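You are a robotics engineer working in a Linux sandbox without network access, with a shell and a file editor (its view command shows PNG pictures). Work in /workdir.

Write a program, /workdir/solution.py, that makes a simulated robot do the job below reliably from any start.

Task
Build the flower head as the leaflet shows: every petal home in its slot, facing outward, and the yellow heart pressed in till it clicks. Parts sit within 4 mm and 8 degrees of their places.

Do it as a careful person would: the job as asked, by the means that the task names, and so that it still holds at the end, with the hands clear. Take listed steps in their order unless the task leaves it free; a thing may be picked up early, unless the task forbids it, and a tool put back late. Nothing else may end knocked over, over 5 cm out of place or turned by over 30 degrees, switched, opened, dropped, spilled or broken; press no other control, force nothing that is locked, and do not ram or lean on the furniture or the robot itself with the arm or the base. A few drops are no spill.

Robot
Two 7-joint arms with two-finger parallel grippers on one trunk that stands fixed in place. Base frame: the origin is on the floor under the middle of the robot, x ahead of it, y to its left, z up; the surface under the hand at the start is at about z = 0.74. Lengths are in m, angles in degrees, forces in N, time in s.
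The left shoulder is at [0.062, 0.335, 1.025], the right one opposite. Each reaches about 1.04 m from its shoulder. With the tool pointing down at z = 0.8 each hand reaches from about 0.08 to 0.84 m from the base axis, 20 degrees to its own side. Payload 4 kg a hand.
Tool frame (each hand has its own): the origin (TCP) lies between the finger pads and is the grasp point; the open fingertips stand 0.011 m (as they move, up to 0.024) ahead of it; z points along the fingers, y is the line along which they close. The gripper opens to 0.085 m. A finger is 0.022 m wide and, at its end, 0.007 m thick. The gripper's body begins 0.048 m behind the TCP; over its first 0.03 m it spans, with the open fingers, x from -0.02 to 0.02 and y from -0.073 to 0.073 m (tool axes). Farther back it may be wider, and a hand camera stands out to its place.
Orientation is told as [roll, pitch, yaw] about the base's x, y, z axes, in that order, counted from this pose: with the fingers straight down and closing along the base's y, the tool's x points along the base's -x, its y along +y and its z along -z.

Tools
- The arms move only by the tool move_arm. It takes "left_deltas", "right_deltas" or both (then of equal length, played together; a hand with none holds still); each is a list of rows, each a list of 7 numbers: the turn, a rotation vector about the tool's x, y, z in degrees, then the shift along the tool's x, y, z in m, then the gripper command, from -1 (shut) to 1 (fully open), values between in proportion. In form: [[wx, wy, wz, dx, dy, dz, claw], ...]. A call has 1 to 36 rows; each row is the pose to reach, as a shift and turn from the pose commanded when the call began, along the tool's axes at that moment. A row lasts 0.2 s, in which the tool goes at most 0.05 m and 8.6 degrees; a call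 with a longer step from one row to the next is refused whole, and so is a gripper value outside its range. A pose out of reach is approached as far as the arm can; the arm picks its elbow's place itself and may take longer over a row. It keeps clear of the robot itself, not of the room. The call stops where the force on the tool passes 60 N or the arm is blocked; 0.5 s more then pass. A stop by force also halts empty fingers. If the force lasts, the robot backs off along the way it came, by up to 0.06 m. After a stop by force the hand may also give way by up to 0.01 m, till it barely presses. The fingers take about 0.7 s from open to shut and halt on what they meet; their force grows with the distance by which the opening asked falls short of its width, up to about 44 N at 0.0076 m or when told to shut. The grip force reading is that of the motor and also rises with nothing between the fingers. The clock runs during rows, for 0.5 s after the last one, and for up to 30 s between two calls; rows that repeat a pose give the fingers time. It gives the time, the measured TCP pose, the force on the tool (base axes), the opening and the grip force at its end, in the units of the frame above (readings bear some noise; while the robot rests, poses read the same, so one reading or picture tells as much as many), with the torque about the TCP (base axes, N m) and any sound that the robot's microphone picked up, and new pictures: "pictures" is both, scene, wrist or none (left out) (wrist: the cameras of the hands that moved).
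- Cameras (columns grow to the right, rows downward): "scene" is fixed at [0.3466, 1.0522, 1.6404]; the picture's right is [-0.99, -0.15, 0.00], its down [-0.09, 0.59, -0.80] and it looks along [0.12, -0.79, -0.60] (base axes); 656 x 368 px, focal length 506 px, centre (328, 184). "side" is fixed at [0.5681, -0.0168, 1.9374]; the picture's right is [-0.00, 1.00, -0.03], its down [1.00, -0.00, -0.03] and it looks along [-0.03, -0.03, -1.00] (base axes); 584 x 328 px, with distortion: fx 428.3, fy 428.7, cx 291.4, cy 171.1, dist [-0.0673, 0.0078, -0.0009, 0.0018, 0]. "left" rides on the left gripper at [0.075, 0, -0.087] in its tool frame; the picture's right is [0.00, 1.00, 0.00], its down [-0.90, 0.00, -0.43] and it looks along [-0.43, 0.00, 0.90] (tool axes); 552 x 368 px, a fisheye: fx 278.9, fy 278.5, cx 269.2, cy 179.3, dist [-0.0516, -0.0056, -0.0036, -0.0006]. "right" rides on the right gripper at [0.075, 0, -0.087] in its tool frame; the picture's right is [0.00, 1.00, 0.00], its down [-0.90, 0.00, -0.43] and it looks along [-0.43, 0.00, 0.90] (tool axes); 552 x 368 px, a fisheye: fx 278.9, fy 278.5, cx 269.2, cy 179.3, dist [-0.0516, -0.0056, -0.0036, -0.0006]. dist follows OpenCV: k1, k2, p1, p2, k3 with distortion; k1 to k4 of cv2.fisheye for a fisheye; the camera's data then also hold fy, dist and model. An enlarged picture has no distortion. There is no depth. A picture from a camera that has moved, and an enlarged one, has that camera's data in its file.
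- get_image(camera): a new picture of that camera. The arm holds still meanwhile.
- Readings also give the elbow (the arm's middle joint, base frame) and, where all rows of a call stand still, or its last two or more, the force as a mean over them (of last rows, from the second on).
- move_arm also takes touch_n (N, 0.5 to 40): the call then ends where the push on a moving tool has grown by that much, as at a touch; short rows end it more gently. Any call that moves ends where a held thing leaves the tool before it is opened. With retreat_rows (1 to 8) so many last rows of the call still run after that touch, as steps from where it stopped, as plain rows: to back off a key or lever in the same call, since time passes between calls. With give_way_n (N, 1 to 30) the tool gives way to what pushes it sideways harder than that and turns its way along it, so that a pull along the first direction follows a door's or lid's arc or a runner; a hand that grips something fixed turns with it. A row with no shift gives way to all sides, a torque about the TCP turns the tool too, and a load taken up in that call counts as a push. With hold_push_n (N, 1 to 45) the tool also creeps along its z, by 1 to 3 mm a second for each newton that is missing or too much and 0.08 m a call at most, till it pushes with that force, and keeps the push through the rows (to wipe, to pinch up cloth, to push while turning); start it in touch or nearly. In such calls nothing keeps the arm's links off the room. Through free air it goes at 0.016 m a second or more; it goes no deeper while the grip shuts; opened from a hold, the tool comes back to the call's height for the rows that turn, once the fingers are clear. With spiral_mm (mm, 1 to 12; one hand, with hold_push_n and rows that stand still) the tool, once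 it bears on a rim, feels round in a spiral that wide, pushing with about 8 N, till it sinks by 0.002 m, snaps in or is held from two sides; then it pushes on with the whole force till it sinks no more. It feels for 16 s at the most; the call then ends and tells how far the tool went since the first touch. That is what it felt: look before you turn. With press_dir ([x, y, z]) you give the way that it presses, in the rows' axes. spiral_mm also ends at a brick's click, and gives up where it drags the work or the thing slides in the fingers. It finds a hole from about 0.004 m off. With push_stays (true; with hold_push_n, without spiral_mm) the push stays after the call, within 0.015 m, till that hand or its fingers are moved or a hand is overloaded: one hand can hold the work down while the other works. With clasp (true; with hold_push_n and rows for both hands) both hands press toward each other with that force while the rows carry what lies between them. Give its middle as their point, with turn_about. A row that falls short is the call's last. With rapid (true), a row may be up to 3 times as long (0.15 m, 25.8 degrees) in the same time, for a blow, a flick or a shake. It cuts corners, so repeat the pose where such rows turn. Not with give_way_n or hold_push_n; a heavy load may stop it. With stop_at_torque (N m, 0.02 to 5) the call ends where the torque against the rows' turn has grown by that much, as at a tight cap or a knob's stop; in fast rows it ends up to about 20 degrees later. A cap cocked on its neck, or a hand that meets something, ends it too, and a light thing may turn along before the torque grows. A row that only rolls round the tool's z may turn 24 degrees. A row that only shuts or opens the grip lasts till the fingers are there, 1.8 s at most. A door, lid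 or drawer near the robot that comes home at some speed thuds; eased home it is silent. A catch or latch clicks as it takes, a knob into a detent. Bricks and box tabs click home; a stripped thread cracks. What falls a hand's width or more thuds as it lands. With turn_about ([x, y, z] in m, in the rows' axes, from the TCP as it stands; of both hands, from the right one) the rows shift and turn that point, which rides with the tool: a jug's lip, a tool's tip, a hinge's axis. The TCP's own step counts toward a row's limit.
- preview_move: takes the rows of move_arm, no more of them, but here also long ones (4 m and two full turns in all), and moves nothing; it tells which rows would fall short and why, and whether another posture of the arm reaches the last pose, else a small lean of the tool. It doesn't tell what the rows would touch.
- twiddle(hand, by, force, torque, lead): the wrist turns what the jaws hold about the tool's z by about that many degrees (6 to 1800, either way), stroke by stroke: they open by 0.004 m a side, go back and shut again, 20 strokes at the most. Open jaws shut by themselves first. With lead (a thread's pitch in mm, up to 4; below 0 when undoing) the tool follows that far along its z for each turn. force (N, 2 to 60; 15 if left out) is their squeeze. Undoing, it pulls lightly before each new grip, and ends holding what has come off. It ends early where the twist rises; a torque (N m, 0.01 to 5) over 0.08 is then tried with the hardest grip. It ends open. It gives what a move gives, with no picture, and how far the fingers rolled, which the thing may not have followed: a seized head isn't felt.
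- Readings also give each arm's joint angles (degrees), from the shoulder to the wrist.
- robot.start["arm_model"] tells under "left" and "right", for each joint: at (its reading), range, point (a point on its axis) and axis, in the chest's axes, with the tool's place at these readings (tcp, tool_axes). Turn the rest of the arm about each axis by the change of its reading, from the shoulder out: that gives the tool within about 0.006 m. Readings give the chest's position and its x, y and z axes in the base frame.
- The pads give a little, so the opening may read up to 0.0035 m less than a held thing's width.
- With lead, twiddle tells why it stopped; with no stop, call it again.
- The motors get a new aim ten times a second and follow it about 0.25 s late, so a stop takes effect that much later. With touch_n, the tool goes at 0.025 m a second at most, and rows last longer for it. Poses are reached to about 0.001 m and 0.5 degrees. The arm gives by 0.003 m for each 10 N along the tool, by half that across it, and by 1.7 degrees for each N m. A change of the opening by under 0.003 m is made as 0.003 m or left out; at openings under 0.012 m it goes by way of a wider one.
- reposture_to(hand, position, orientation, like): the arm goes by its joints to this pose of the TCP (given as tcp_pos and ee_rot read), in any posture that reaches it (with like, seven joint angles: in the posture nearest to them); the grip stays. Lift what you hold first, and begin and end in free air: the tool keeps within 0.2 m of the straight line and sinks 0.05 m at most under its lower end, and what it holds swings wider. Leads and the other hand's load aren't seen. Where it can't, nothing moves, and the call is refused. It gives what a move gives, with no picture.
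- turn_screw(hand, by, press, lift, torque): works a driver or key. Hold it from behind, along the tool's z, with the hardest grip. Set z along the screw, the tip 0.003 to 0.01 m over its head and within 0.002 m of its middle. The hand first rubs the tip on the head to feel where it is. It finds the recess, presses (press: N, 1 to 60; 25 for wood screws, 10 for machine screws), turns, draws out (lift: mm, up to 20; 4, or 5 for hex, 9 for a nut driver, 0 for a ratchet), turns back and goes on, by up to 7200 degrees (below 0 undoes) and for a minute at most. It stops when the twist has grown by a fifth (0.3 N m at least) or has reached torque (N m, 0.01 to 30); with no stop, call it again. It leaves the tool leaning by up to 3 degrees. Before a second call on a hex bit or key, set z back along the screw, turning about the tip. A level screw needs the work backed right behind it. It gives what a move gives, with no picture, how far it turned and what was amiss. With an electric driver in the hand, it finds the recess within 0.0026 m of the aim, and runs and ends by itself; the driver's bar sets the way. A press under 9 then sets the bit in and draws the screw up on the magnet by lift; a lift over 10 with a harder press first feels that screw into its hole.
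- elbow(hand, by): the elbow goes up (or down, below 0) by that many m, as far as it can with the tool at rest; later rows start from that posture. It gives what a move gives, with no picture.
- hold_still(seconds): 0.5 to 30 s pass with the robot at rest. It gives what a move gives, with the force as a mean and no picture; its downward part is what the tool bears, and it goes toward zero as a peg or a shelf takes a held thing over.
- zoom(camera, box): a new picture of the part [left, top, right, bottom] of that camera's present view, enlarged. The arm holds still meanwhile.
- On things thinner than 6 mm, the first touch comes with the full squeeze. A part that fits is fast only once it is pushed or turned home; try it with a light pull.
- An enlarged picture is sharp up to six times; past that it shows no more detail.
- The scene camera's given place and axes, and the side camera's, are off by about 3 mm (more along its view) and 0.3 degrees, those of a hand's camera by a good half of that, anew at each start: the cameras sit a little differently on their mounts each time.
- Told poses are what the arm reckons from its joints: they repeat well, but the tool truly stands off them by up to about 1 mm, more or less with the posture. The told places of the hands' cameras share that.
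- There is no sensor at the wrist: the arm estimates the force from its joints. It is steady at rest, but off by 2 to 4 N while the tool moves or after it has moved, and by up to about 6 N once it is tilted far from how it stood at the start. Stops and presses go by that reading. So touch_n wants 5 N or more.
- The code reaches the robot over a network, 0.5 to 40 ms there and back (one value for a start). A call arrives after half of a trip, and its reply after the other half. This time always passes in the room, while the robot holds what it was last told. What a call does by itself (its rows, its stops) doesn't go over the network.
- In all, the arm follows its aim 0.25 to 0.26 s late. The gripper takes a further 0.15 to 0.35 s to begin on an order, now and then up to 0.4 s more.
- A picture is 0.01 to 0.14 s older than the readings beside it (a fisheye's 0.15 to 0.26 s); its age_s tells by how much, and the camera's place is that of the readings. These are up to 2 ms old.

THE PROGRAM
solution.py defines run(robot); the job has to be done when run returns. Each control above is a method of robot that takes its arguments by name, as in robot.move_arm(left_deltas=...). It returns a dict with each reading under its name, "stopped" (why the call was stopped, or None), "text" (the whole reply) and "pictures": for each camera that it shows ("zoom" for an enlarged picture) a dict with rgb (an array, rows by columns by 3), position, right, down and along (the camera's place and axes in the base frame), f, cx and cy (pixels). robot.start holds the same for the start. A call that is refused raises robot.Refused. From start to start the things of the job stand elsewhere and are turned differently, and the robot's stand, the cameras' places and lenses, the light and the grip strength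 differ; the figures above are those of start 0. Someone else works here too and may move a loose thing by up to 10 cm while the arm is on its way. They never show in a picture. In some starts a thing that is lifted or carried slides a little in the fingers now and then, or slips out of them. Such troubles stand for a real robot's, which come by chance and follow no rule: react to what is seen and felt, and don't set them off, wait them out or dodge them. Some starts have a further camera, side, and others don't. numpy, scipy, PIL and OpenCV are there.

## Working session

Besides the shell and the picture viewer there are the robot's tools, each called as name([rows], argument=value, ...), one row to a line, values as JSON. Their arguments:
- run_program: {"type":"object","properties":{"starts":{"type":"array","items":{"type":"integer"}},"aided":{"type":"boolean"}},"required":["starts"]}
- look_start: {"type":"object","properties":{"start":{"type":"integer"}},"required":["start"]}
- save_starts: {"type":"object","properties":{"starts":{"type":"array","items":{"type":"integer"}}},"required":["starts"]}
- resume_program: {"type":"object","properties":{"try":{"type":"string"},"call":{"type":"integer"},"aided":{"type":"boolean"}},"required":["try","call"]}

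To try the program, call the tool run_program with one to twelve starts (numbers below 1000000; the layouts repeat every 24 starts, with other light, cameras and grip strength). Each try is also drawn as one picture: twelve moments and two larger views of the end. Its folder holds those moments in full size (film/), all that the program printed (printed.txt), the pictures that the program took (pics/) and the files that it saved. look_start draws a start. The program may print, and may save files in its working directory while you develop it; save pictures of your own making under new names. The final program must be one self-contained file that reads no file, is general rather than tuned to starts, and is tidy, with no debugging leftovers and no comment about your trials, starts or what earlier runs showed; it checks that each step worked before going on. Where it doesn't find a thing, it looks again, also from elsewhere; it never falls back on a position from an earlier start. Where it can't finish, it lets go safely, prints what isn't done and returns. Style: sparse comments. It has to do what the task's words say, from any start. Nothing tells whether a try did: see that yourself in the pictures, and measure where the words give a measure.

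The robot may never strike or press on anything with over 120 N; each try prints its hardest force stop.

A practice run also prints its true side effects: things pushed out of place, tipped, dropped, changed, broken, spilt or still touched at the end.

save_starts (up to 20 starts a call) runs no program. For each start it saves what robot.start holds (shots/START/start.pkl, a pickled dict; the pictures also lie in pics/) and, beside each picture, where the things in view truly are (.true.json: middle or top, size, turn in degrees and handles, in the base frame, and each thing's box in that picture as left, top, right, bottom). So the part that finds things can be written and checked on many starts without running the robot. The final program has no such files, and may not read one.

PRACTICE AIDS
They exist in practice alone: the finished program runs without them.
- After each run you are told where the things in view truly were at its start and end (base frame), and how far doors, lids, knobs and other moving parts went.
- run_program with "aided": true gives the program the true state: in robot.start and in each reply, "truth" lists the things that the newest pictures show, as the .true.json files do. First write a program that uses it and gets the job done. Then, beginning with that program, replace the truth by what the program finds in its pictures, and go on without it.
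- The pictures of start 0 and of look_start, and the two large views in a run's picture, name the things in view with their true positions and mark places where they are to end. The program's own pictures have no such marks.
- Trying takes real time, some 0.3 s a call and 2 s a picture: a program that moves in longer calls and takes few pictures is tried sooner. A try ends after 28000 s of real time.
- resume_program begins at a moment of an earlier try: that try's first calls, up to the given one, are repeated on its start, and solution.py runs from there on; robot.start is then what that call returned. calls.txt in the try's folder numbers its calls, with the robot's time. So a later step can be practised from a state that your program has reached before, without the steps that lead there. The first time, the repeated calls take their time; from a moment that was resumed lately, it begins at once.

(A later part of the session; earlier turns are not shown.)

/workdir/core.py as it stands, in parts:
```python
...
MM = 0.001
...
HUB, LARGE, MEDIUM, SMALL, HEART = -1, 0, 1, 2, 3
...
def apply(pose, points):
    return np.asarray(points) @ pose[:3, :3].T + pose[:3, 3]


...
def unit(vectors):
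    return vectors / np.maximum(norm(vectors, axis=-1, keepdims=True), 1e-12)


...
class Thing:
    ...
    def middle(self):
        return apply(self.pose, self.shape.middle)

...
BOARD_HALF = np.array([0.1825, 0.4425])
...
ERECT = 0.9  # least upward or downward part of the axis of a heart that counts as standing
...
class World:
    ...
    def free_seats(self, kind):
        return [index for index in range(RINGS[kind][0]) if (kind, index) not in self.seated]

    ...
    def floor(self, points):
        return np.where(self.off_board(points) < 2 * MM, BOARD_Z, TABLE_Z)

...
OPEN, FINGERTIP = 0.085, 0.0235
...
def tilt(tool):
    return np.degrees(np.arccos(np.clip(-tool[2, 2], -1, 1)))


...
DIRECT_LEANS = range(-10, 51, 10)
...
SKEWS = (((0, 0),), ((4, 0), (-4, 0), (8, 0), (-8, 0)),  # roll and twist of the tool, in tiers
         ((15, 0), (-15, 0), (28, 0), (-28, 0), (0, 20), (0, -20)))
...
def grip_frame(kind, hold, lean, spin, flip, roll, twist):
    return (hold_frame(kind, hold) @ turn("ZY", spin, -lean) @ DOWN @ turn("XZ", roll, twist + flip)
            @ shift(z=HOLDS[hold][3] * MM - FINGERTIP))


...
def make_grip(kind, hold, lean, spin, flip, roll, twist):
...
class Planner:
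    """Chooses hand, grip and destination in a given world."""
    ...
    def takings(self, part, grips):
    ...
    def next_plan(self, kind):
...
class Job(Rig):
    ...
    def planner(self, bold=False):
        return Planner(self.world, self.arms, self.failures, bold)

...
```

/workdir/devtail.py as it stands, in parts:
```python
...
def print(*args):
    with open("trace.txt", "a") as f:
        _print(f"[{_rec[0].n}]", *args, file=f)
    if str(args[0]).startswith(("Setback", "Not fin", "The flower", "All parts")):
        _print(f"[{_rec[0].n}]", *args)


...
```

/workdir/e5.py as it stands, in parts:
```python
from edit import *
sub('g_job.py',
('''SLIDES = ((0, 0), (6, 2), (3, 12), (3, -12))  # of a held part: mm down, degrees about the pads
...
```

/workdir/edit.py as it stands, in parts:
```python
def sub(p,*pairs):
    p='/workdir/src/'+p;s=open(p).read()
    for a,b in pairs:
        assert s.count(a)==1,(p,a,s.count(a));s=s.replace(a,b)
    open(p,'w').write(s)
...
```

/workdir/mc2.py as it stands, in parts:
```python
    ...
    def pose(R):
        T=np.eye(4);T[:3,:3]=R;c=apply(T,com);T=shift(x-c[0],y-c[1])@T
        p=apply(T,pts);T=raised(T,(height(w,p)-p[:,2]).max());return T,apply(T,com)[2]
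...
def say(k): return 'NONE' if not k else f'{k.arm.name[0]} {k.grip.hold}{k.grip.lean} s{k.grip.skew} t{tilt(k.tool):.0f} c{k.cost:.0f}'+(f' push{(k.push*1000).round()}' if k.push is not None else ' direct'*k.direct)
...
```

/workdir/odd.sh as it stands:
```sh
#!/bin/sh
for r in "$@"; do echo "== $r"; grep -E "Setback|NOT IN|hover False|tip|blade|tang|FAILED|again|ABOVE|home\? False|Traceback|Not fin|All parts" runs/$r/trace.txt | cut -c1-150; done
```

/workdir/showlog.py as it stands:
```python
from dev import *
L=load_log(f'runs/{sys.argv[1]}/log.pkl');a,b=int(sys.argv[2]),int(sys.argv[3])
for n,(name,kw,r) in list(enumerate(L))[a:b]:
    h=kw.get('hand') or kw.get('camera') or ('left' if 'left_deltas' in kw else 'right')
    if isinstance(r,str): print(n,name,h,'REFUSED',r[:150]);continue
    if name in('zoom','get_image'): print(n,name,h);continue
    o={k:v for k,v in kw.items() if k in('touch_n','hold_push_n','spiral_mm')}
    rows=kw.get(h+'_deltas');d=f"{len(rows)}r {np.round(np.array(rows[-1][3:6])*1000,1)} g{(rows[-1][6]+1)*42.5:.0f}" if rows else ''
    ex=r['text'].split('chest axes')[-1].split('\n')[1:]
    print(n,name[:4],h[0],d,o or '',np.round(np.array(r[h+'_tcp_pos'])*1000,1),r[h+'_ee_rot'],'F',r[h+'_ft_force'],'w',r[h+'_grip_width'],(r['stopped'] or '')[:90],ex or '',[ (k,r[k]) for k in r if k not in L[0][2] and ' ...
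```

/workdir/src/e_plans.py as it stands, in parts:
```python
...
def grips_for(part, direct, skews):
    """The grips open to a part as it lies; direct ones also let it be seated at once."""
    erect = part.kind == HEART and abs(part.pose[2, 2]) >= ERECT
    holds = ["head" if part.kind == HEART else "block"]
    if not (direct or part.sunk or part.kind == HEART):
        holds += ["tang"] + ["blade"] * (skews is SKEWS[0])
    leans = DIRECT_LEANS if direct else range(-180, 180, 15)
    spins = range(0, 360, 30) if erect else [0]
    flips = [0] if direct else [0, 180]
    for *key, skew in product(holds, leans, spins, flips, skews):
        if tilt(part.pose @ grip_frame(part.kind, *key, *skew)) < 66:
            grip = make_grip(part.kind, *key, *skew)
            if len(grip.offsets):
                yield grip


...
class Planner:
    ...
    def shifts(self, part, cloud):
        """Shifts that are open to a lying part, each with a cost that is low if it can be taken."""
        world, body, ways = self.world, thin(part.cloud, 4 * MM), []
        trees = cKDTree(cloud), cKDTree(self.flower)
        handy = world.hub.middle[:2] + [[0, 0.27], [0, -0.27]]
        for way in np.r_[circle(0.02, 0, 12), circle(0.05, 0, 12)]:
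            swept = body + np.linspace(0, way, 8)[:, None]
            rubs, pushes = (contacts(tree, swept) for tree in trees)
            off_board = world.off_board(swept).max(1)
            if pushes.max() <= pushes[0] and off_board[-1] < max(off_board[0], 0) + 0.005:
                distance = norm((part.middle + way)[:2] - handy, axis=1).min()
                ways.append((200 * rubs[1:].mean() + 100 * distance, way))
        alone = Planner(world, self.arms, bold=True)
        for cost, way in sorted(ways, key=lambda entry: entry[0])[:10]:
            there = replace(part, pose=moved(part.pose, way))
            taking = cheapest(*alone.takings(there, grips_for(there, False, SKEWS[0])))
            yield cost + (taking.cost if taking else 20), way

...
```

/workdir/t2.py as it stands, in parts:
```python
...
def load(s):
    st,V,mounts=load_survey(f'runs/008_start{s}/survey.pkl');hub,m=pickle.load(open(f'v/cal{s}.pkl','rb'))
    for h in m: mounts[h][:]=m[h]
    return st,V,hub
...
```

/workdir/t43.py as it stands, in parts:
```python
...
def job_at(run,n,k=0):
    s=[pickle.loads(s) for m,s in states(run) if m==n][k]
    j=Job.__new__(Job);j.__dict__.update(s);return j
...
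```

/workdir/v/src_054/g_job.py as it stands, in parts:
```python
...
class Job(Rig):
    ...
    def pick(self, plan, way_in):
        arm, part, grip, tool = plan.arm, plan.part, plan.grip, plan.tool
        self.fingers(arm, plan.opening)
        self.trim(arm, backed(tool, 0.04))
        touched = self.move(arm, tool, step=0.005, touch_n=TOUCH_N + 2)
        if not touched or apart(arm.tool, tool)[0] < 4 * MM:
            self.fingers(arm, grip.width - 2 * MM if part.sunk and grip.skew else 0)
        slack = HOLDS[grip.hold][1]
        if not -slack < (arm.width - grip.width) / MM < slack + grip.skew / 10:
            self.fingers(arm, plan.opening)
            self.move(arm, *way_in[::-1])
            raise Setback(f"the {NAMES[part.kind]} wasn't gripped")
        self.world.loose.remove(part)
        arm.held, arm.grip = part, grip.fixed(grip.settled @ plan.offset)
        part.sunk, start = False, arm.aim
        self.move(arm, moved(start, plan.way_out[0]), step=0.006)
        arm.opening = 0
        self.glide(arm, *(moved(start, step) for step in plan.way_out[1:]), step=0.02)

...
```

```bash
cd /workdir; cat > t68.py <<'E'
from t43 import *
j=job_at('056_start68',440);w=j.world
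for t in w.loose:
    if t.kind==1:
        c=w.clutter;d=norm(c[:,:2]-t.middle[:2],axis=1);print(t.middle,t.sunk,c[d<0.09].round(3))
for n in (148,199,252,303,355,406,458,1080,1132):
    j=job_at('056_start65',n,-1);w=j.world;P=j.planner();due=next(k for k in range(4) if w.free_seats(k))
    p=P.next_plan(due)
    print(n,(p.part.pose[:3,3]*1000).round(),(p.part.middle*1000).round(),'tip',(apply(p.tool,[0,0,FINGERTIP])*1000).round(),(p.push*1000).round(),round(p.cost,1),'edge',round(w.board[0,3]-BOARD_HALF[0],3))
E
python3 t68.py; python3 showlog.py 056_start65 148 162 | cut -c1-160
```

```text
[ 0.635 -0.254  0.804] True [[ 0.65  -0.21   0.775]
 [ 0.65  -0.21   0.787]
 [ 0.65  -0.21   0.799]
 [ 0.65  -0.21   0.811]
 [ 0.65  -0.21   0.823]
 [ 0.65  -0.21   0.835]
 [ 0.65  -0.21   0.847]
 [ 0.65  -0.21   0.859]
 [ 0.65  -0.21   0.871]
 [ 0.65  -0.21   0.883]
 [ 0.65  -0.21   0.895]
 [ 0.65  -0.21   0.907]
 [ 0.65  -0.21   0.919]
 [ 0.65  -0.21   0.931]
 [ 0.65  -0.21   0.943]
 [ 0.65  -0.21   0.955]
 [ 0.65  -0.21   0.967]
 [ 0.65  -0.21   0.979]
 [ 0.65  -0.21   0.991]
 [ 0.65  -0.21   1.003]
 [ 0.65  -0.21   1.015]
 [ 0.65  -0.21   1.027]
 [ 0.65  -0.21   1.039]
 [ 0.65  -0.2    0.775]
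 [ 0.65  -0.2    0.787]
 [ 0.65  -0.2    0.799]
 [ 0.65  -0.2    0.811]
 [ 0.65  -0.2    0.823]
 [ 0.65  -0.2    0.835]
 [ 0.65  -0.2    0.847]
 [ 0.65  -0.2    0.859]
 [ 0.65  -0.2    0.871]
 [ 0.65  -0.2    0.883]
 [ 0.65  -0.2    0.895]
 [ 0.65  -0.2    0.907]
 [ 0.65  -0.2    0.919]
 [ 0.65  -0.2    0.931]
 [ 0.65  -0.2    0.943]
 [ 0.65  -0.2    0.955]
 [ 0.65  -0.2    0.967]
 [ 0.65  -0.2    0.979]
 [ 0.65  -0.2    0.991]
 [ 0.65  -0.2    1.003]
 [ 0.65  -0.2    1.015]
 [ 0.65  -0.2    1.027]
 [ 0.65  -0.2    1.039]]
148 [368. -66. 750.] [319. -56. 759.] tip [285. -29. 744.] [ 48. -28.   0.] 52.9 edge 0.375
199 [378. -70. 752.] [327. -69. 753.] tip [320. -21. 744.] [ 28. -48.   0.] 52.9 edge 0.375
252 [372. -68. 751.] [ 343. -110.  758.] tip [320. -73. 753.] [ 48. -28.   0.] 47.0 edge 0.375
303 [372. -65. 750.] [ 354. -112.  757.] tip [332. -77. 753.] [ 48. -28.   0.] 47.3 edge 0.375
355 [372. -65. 749.] [ 354. -112.  757.] tip [332. -76. 753.] [ 48. -28.   0.] 49.5 edge 0.375
406 [372. -66. 751.] [ 353. -112.  757.] tip [331. -77. 753.] [ 48. -28.   0.] 49.5 edge 0.375
458 [371. -65. 750.] [ 355. -112.  760.] tip [361. -33. 744.] [ -0. -56.   0.] 46.7 edge 0.375
1080 [ 409. -262.  757.] [ 371. -296.  753.] tip [ 386. -342.  753.] [ 0. 26.  0.] 24.0 edge 0.375
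1132 [ 410. -253.  757.] [ 367. -280.  752.] tip [ 384. -325.  753.] [ 0. 26.  0.] 26.6 edge 0.375
148 zoom right
149 repo r   [285.  -29.2 930.2] [-0.1, -0.1, -30.0] F [3.0, 1.3, -3.0] w 0.0852   
150 move r 3r [ 0. -0. 45.] g85  [284.8 -29.6 884.7] [-0.2, -0.1, -29.9] F [3.1, 0.6, -0.8] w 0.0852   
151 move r 4r [ 0.  -0.  62.8] g85  [285.2 -29.5 822. ] [-0.1, -0.1, -29.9] F [1.6, 0.8, -0.7] w 0.0852   
152 zoom right
153 move r 1r [ 0. -0.  0.] g0  [285.2 -29.5 822.1] [-0.1, -0.1, -29.9] F [1.6, 0.8, -0.7] w 0.0   
154 move r 2r [-0.8 -0.2 13.8] g0  [285.  -29.8 807.9] [0.3, 1.0, -30.2] F [1.1, 0.2, -1.9] w 0.0   
155 move r 9r [ 0.  0. 40.] g0 {'touch_n': 7} [285.4 -29.1 768.2] [0.4, 1.1, -30.2] F [2.1, 0.6, -1.8] w 0.0   
156 move r 14r [-56.    0.1  -1.1] g0 {'touch_n': 7} [301.2 -38.9 767.8] [0.1, 1.3, -29.9] F [2.2, -0.8, -3.0] w 0.0 stopped in row 7 (right hand): the force on
157 move r 8r [   5.4    0.1 -117.1] g0  [298.2 -37.6 886.1] [0.2, 1.3, -29.9] F [2.0, -0.2, -2.4] w 0.0   
158 move r 2r [  1.    0.1 -45. ] g0  [297.8 -37.5 931.1] [0.3, 1.3, -30.0] F [2.5, 0.0, -1.5] w 0.0   
159 repo r   [ 249.6 -559.6 1080.3] [-0.2, 0.0, 140.0] F [3.5, 0.9, -0.3] w 0.0   
160 move r 2r [0. 0. 0.] g0  [ 249.7 -559.5 1080.3] [-0.1, 0.0, 140.1] F [3.4, 0.9, -0.3] w 0.0   
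161 repo l   [ 475.6  113.6 1059.4] [-0.1, 35.1, -160.8] F [0.7, -0.7, 3.2] w 0.0852   
```

```bash
cd /workdir; python3 - <<'E'
from edit import sub
sub('e_plans.py',
('''        handy = world.hub.middle[:2] + [[0, 0.27], [0, -0.27]]
''','''        handy = world.hub.middle[:2] + [[0, 0.27], [0, -0.27]]
        vain = [unit(failed.push) for failed in self.failures
                if failed.push is not None and norm(failed.part.middle - part.middle) < 0.015]
'''),
('''                ways.append((200 * rubs[1:].mean() + 100 * distance, way))
''','''                stubs = (swept[..., 2] < world.floor(swept) - 4 * MM).any(1)  # on the board's edge
                repeats = sum(other @ unit(way) > 0.8 for other in vain)
                cost = 200 * rubs[1:].mean() + 100 * distance + 20 * stubs.mean() + 8 * repeats
                ways.append((cost, way))
'''))
E
awk 'length>100' src/*.py; python3 t68.py | tail -9; python3 mc2.py 8,14,18,26,32,43,52,62,63,64,69,76,79,1000
```

```text
148 [368. -66. 750.] [319. -56. 759.] tip [339. -18. 744.] [ -0. -56.   0.] 54.6 edge 0.375
199 [378. -70. 752.] [327. -69. 753.] tip [348. -31. 744.] [ -0. -56.   0.] 54.4 edge 0.375
252 [372. -68. 751.] [ 343. -110.  758.] tip [354. -49. 744.] [ -0. -56.   0.] 50.0 edge 0.375
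303 [372. -65. 750.] [ 354. -112.  757.] tip [ 307. -125.  753.] [48. 28.  0.] 71.0 edge 0.375
355 [372. -65. 749.] [ 354. -112.  757.] tip [ 308. -124.  753.] [48. 28.  0.] 73.1 edge 0.375
406 [372. -66. 751.] [ 353. -112.  757.] tip [ 307. -125.  753.] [48. 28.  0.] 73.5 edge 0.375
458 [371. -65. 750.] [ 355. -112.  760.] tip [361. -33. 744.] [ -0. -56.   0.] 66.7 edge 0.375
1080 [ 409. -262.  757.] [ 371. -296.  753.] tip [ 386. -342.  753.] [ 0. 26.  0.] 24.0 edge 0.375
1132 [ 410. -253.  757.] [ 367. -280.  752.] tip [ 384. -325.  753.] [ 0. 26.  0.] 26.6 edge 0.375
8 k 2 [ 293. -265.  764.] off -21 [154.  -0. -96.] l tip0 s0 t0 c46 push[ 0. 56.  0.] 6s
14 k 0 [792. 312. 753.] off 1 [ -35.   -6. -156.] l tip0 s0 t30 c39 push[-13. -23.   0.] 5s
18 k 3 [290. 156. 760.] off 19 [ -7.  65. -79.] r tip0 s0 t0 c43 push[ 0. 26.  0.] 6s
26 k 3 [462. 148. 762.] off 15 [ 62. -80. 167.] l tip0 s0 t0 c54 push[48. 28.  0.] 7s
32 k 3 [300. 553. 762.] off 13 [-162.  -78.  147.] l tip0 s0 t0 c45 push[56.  0.  0.] 6s
43 k 1 [ 508. -516.  749.] off 72 [ -77.    0. -139.] r tip0 s0 t0 c28 push[-28.  48.   0.] 18s
52 k 3 [651. 409. 759.] off 16 [162. -57.  77.] l tip0 s0 t0 c39 push[-56.   0.   0.] 9s
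62 k 1 [ 908. -298.  772.] off 65 [-123.   43.  -90.] r tip0 s0 t50 c42 push[-56.   0.   0.] 6s
63 k 1 [ 915. -293.  772.] off 72 [-105.  -44.  -90.] r tip0 s0 t30 c53 push[-28.  48.   0.] 7s
64 k 1 [ 688. -304.  753.] off 15 [ -21.   -6. -134.] r tip0 s0 t0 c27 push[-13.  23.   0.] 11s
69 k 0 [878. 249. 758.] off 35 [-125.   13. -151.] l tip0 s0 t30 c60 push[-23. -13.   0.] 9s
76 k 1 [ 591. -482.  751.] off 36 [ -45.    4. -136.] r tip0 s0 t0 c30 push[26.  0.  0.] 12s
79 k 0 [736. 238. 777.] off 55 [120.  47. -90.] l tip0 s0 t0 c54 push[ -0. -26.   0.] 7s
1000 k 1 [ 920. -307.  773.] off 98 [109.  44. -91.] r tip0 s0 t50 c59 push[-48. -28.   0.] 5s
```

```bash
cd /workdir; cat > t69.py <<'E'
from t43 import *
from mc2 import say
def grips2(part, direct, skews):
    erect = part.kind == HEART and abs(part.pose[2, 2]) >= ERECT
    holds = ["head" if part.kind == HEART else "block"]
    if not (direct or part.sunk or part.kind == HEART):
        holds += ["tang"] + ["blade"] * (skews is not SKEWS[1])
    leans = DIRECT_LEANS if direct else range(-180, 180, 15)
    spins = range(0, 360, 30) if erect else [0]
    flips = [0] if direct else [0, 180]
    for *key, skew in product(holds, leans, spins, flips, skews):
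        if tilt(part.pose @ grip_frame(part.kind, *key, *skew)) < 66:
            grip = make_grip(part.kind, *key, *skew)
            if len(grip.offsets):
                yield grip
core.grips_for=grips2
for n in (148,199,252,303,458):
    j=job_at('056_start65',n,-1);w=j.world;P=j.planner();t0=time.process_time()
    p=P.next_plan(0)
    print(n,(p.part.pose[:3,3]*1000).round(),say(p),round(time.process_time()-t0))
    t=p.part
    for sk in SKEWS:
        G=[g for g in grips2(t,False,sk) if g.hold=='blade']
        print('   ',len(G),[(k.arm.name[0],k.grip.lean,k.grip.skew,round(tilt(k.tool)),round(k.cost)) for k in P.takings(t,G)][:12])
for n in (5,14,43,62,63,64,69,76,79,1000,8):
    run,s,w,t=pickle.load(open(f'v/case{n}.pkl','rb'));t0=time.process_time()
    for o in w.loose:o.cleared=True
    print(n,say(Planner(w,s['arms']).next_plan(t.kind)),round(time.process_time()-t0))
E
python3 t69.py; for r in 046_start41 036_start17 038_start17; do [ -d runs/$r ] && ./odd.sh $r | cut -c1-150; done; ls -d runs/*start17 runs/*start41
```

```text
148 [368. -66. 750.] r blade-15 s28 t38 c20 6
    6 []
    0 []
    44 [('r', -60, 28, 53, 12), ('r', -60, 28, 53, 12), ('r', -45, 28, 47, 10), ('r', -45, 28, 47, 10), ('r', -30, 28, 42, 9), ('r', -30, 28, 42, 9), ('r', -15, 28, 38, 9), ('r', -15, 28, 38, 9)]
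199 [378. -70. 752.] l tip0 s0 t0 c54 push[ -0. -56.   0.] 8
    0 []
    0 []
    30 []
252 [372. -68. 751.] r blade30 s15 t56 c21 6
    0 []
    0 []
    32 [('r', 30, 15, 56, 11), ('r', 30, 28, 44, 11), ('r', 30, 15, 56, 11), ('r', 30, 28, 44, 11), ('r', 45, 28, 48, 11), ('r', 45, 28, 48, 11)]
303 [372. -65. 750.] r blade30 s28 t43 c21 6
    0 []
    0 []
    32 [('r', 30, 28, 43, 10), ('r', 30, 28, 43, 10)]
458 [371. -65. 750.] r blade30 s15 t53 c18 7
    6 []
    0 []
    44 [('l', 0, 28, 36, 11), ('l', 0, 28, 36, 11), ('r', 15, 15, 50, 8), ('r', 15, 28, 37, 10), ('r', 15, 20, 65, 11), ('r', 15, 15, 50, 8), ('r', 15, 28, 37, 10), ('r', 15, 20, 65, 11), ('r', 30, 15, 53, 7), ('r', 30, 28, 41, 9), ('r', 30, 15, 53, 7), ('r', 30, 28, 41, 9)]
5 NONE 12
14 l tip0 s0 t30 c39 push[-13. -23.   0.] 5
43 r tip0 s0 t0 c28 push[-28.  48.   0.] 15
62 r blade0 s28 t43 c21 6
63 r tip0 s0 t30 c53 push[-28.  48.   0.] 6
64 r tip0 s0 t0 c27 push[-13.  23.   0.] 11
69 l blade45 s28 t58 c26 5
76 r tip0 s0 t0 c30 push[26.  0.  0.] 12
79 l tip0 s0 t0 c54 push[ -0. -26.   0.] 8
1000 r tip0 s0 t50 c59 push[-48. -28.   0.] 5
8 l tip0 s0 t0 c46 push[ 0. 56.  0.] 5
== 046_start41
== 036_start17
runs/036_start17
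runs/042_start17
runs/043_start17
runs/044_start17
runs/046_start41grep: runs/046_start41/trace.txt: No such file or directory
grep: runs/036_start17/trace.txt: No such file or directory
```

```bash
cd /workdir; python3 - <<'E'
from edit import sub
sub('e_plans.py',('["blade"] * (skews is SKEWS[0])','["blade"] * (skews is not SKEWS[1])'))
E
./res.sh 056_start65 148
```

```text
call 148
```

resume_program(try="056_start65", call=148)

```text
start 65: the program ran to its end; ended at 2290 s after 873 calls; force stops 0; side effects: none; picture: runs/057_start65/film.png
truly, at the start (base frame, m): flower hub middle [0.565, -0.041, 0.792], turned 56.0 degrees; large flower petal middle [0.444, 0.407, 0.774], turned -90.0 degrees; large flower petal middle [0.557, 0.407, 0.774], turned -90.0 degrees; large flower petal middle [0.67, 0.407, 0.774], turned -90.0 degrees; large flower petal middle [0.445, 0.313, 0.774], turned -90.0 degrees; large flower petal middle [0.558, 0.313, 0.774], turned -90.0 degrees; large flower petal middle [0.671, 0.313, 0.774], turned -90.0 degrees; large flower petal middle [0.671, 0.219, 0.774], turned -90.0 degrees; medium flower petal middle [0.584, -0.185, 0.783], turned -90.0 degrees; medium flower petal middle [0.584, -0.274, 0.783], turned -90.0 degrees; medium flower petal middle [0.584, -0.363, 0.783], turned -90.0 degrees; medium flower petal middle [0.684, -0.184, 0.783], turned -90.0 degrees; medium flower petal middle [0.818, -0.226, 0.742], turned 11.0 degrees; medium flower petal middle [0.684, -0.362, 0.783], turned -90.0 degrees; small flower petal middle [0.497, -0.187, 0.79], turned -90.0 degrees; small flower petal middle [0.437, -0.121, 0.751], turned 43.0 degrees
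truly, at the end (base frame, m): flower hub middle [0.562, -0.04, 0.792], turned 57.0 degrees; large flower petal middle [0.511, 0.043, 0.833], turned 121.0 degrees; large flower petal middle [0.493, -0.108, 0.833], turned -136.0 degrees; large flower petal middle [0.654, -0.009, 0.833], turned 19.0 degrees; large flower petal middle [0.595, 0.051, 0.833], turned 70.0 degrees; large flower petal middle [0.466, -0.028, 0.833], turned 173.0 degrees; large flower petal middle [0.571, -0.136, 0.833], turned -84.0 degrees; large flower petal middle [0.644, -0.092, 0.833], turned -33.0 degrees; medium flower petal middle [0.596, -0.105, 0.849], turned -63.0 degrees; medium flower petal middle [0.522, -0.101, 0.849], turned -123.0 degrees; medium flower petal middle [0.488, -0.036, 0.849], turned 177.0 degrees; medium flower petal middle [0.528, 0.026, 0.849], turned 117.0 degrees; medium flower petal middle [0.602, 0.022, 0.849], turned 57.0 degrees; medium flower petal middle [0.635, -0.043, 0.849], turned -3.0 degrees; small flower petal middle [0.55, -0.085, 0.861], turned -105.0 degrees; small flower petal middle [0.516, -0.042, 0.861], turned -177.0 degrees
[10] Setback: the small petal wasn't gripped.
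[871] The flower head is built.
cpu 150 calls 873 refused 1
```

```bash
cd /workdir; grep -E "found|tip|blade|laid|False$|Setback" runs/057_start65/trace.txt | cut -c1-520; python3 showlog.py 057_start65 1 11 | cut -c1-200;python3 showlog.py 057_start65 52 72 | cut -c1-200
```

```text
[0] PICK right small petal False blade -15 28 38 [0. 0. 3.] 20.1 False
[10] Setback: the small petal wasn't gripped.
[53] found {0: 7, 1: 6, 3: 1, 2: 5} [(3, [508.0, 250.0, 761.0], [-88.0, 0.0, 79.0]), (1, [519.0, 157.0, 760.0], [-179.0, 0.0, 47.0]), (1, [784.0, -232.0, 751.0], [10.0, 0.0, 48.0]), (2, [369.0, -68.0, 750.0], [-16.0, -1.0, -108.0]), (2, [705.0, 102.0, 757.0], [151.0, -2.0, 62.0]), (2, [618.0, 173.0, 757.0], [180.0, -0.0, 62.0]), (2, [445.0, -387.0, 756.0], [-179.0, -1.0, 64.0]), (2, [409.0, -261.0, 758.0], [-138.0, -1.0, 68.0])]
[53] PICK right small petal False blade -15 15 52 [0. 0. 3.] 22.1 False
[87] laid
[408] PICK right medium petal False block 60 0 12 [-7.5  0.   7.5] 4.4 False
[438] laid
[566] PICK right small petal False block 60 0 4 [9. 0. 6.] 4.5 False
[597] laid
[629] PICK right small petal False tip 0 0 0 [0. 0. 0.] 23.8 True
[681] found {3: 1, 2: 1} [(3, [508.0, 250.0, 762.0], [-87.0, 0.0, 80.0]), (2, [410.0, -253.0, 757.0], [-147.0, 0.0, 68.0])]
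[681] PICK right small petal False tip 0 0 0 [0. 0. 0.] 26.5 True
[732] found {3: 1, 2: 1} [(3, [508.0, 249.0, 761.0], [-87.0, 0.0, 79.0]), (2, [410.0, -249.0, 756.0], [-157.0, -0.0, 68.0])]
[732] PICK right small petal False block 75 0 7 [4.5 0.  1.5] 6.7 False
[760] laid
[804] PICK left heart False head 90 0 11 [-1.5  0.   4.5] 2.4 False
[832] laid
1 repo r   [268.6 -28.3 929.4] [38.1, -7.2, -115.4] F [0.5, 0.0, -3.1] w 0.0852   
2 move r 3r [  6.  -28.8  37.1] g85  [267.7 -28.4 882.7] [38.1, -7.2, -115.4] F [1.0, 0.2, -3.3] w 0.0852   
3 move r 4r [  7.6 -36.5  47.1] g85  [267.7 -28.8 822.9] [38.1, -7.3, -115.4] F [2.1, 0.0, -1.7] w 0.0852   
4 zoom right
5 move r 1r [-0.  0.  0.] g27  [268.1 -28.5 823. ] [38.1, -7.2, -115.3] F [2.3, -0.5, -1.5] w 0.028   
6 move r 2r [-0.5  1.8 15.2] g27  [277.1 -34.3 812. ] [36.3, -7.0, -115.2] F [0.9, 0.1, -0.8] w 0.028   
7 move r 8r [-0.  0. 40.] g27 {'touch_n': 9} [296.9 -48.6 780.2] [36.3, -7.1, -115.2] F [1.5, -0.4, -1.8] w 0.028   
8 move r 1r [-0. -0.  0.] g0  [297.5 -48.4 783.5] [37.5, -6.9, -115.4] F [2.5, -0.7, 4.6] w 0.0092   
9 move r 1r [-0. -0.  0.] g27  [297.5 -48.5 783.2] [37.6, -7.1, -115.5] F [1.9, -0.4, -2.3] w 0.0276   
10 move r 5r [  -6.6   33.2 -102.7] g27  [268.5 -28.5 882.6] [37.2, -7.3, -115.0] F [0.2, -0.3, -3.7] w 0.0276   
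52 move r 2r [-0.  0.  0.] g85  [ 406.2 -197.4 1059.7] [0.3, 31.8, -160.5] F [0.9, -1.6, -1.6] w 0.0852   
53 get_image right
54 repo r   [260.5 -17.6 909.8] [-51.6, 7.0, 60.3] F [-1.0, 0.3, -3.1] w 0.0852   
55 move r 2r [-3.2 20.9 16.5] g85  [260.1 -17.7 883.5] [-51.7, 7.0, 60.3] F [0.9, -1.9, -3.1] w 0.0852   
56 move r 4r [-8.9 57.3 45.1] g85  [260.5 -17.2 809.5] [-51.6, 7.0, 60.3] F [2.1, -0.2, -1.3] w 0.0852   
57 zoom right
58 move r 1r [ 0.  0. -0.] g27  [260.5 -17.3 809.6] [-51.6, 7.0, 60.3] F [2.1, -0.3, -1.4] w 0.028   
59 move r 2r [ 1.6 -3.3 13.7] g27  [269.9 -25.5 804.4] [-50.5, 6.8, 60.5] F [-0.3, -0.5, -2.0] w 0.028   
60 move r 8r [ 0.  0. 40.] g27 {'touch_n': 9} [296.2 -44.1 778.7] [-50.5, 6.8, 60.4] F [1.2, 0.0, -1.3] w 0.028   
61 move r 1r [0. 0. 0.] g0  [296.2 -43.7 781.1] [-51.1, 6.6, 60.3] F [2.0, -0.6, 3.5] w 0.0052   
62 move r 2r [ 1.  -6.1 -5.1] g0  [295.  -42.7 788.2] [-50.6, 6.7, 60.3] F [-1.0, -0.4, 2.4] w 0.004   
63 move r 14r [ -99.2 -128.3  -21.2] g0  [407.9  21.  886.2] [-50.0, 6.8, 60.5] F [0.6, -0.5, -2.7] w 0.0032   
64 move r 2r [  5.3 -33.8 -28.3] g0  [407.5  21.5 930.6] [-50.0, 6.8, 60.4] F [1.0, 0.0, -2.4] w 0.0036   
65 repo r   [529.4 148.8 879.6] [4.8, -42.5, 2.2] F [1.2, -1.3, -2.3] w 0.0036   
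66 repo r   [589.9 229.2 930.4] [55.1, 8.8, -47.6] F [1.1, 0.7, -2.5] w 0.0036   
67 move r 2r [ -4.1 -21.8  15.2] g0  [589.7 229.5 902.8] [55.1, 8.8, -47.6] F [1.5, -0.1, -1.6] w 0.0036   
68 move r 3r [ -9.1 -48.6  34. ] g0  [588.8 228.9 843.6] [55.2, 8.8, -47.6] F [1.9, -1.7, -3.0] w 0.0036   
69 move r 7r [ -3.  -16.2  11.3] g0 {'touch_n': 7} [589.8 229.2 823.6] [55.1, 8.7, -47.6] F [0.6, -1.4, -3.8] w 0.0036   
70 move r 1r [-0.  0.  0.] g23  [589.8 229.2 823.4] [55.1, 8.7, -47.6] F [0.6, -1.4, -4.2] w 0.024   
71 move r 8r [  9.1  48.6 -94. ] g23  [556.9 191.7 916.7] [55.1, 8.8, -47.7] F [1.6, -0.4, -2.4] w 0.024   
```

```bash
cd /workdir; python3 - <<'E'
from edit import sub
sub('g_job.py',('slack + grip.skew / 10','slack + grip.skew / 7'))
E
./res.sh; grep -n "^RESUME" solution.py; cp -r src v/src_058; df -h /workdir | tail -1
```

```text
2303:RESUME = None
/dev/vda        252G   16G   66G  20% /
```

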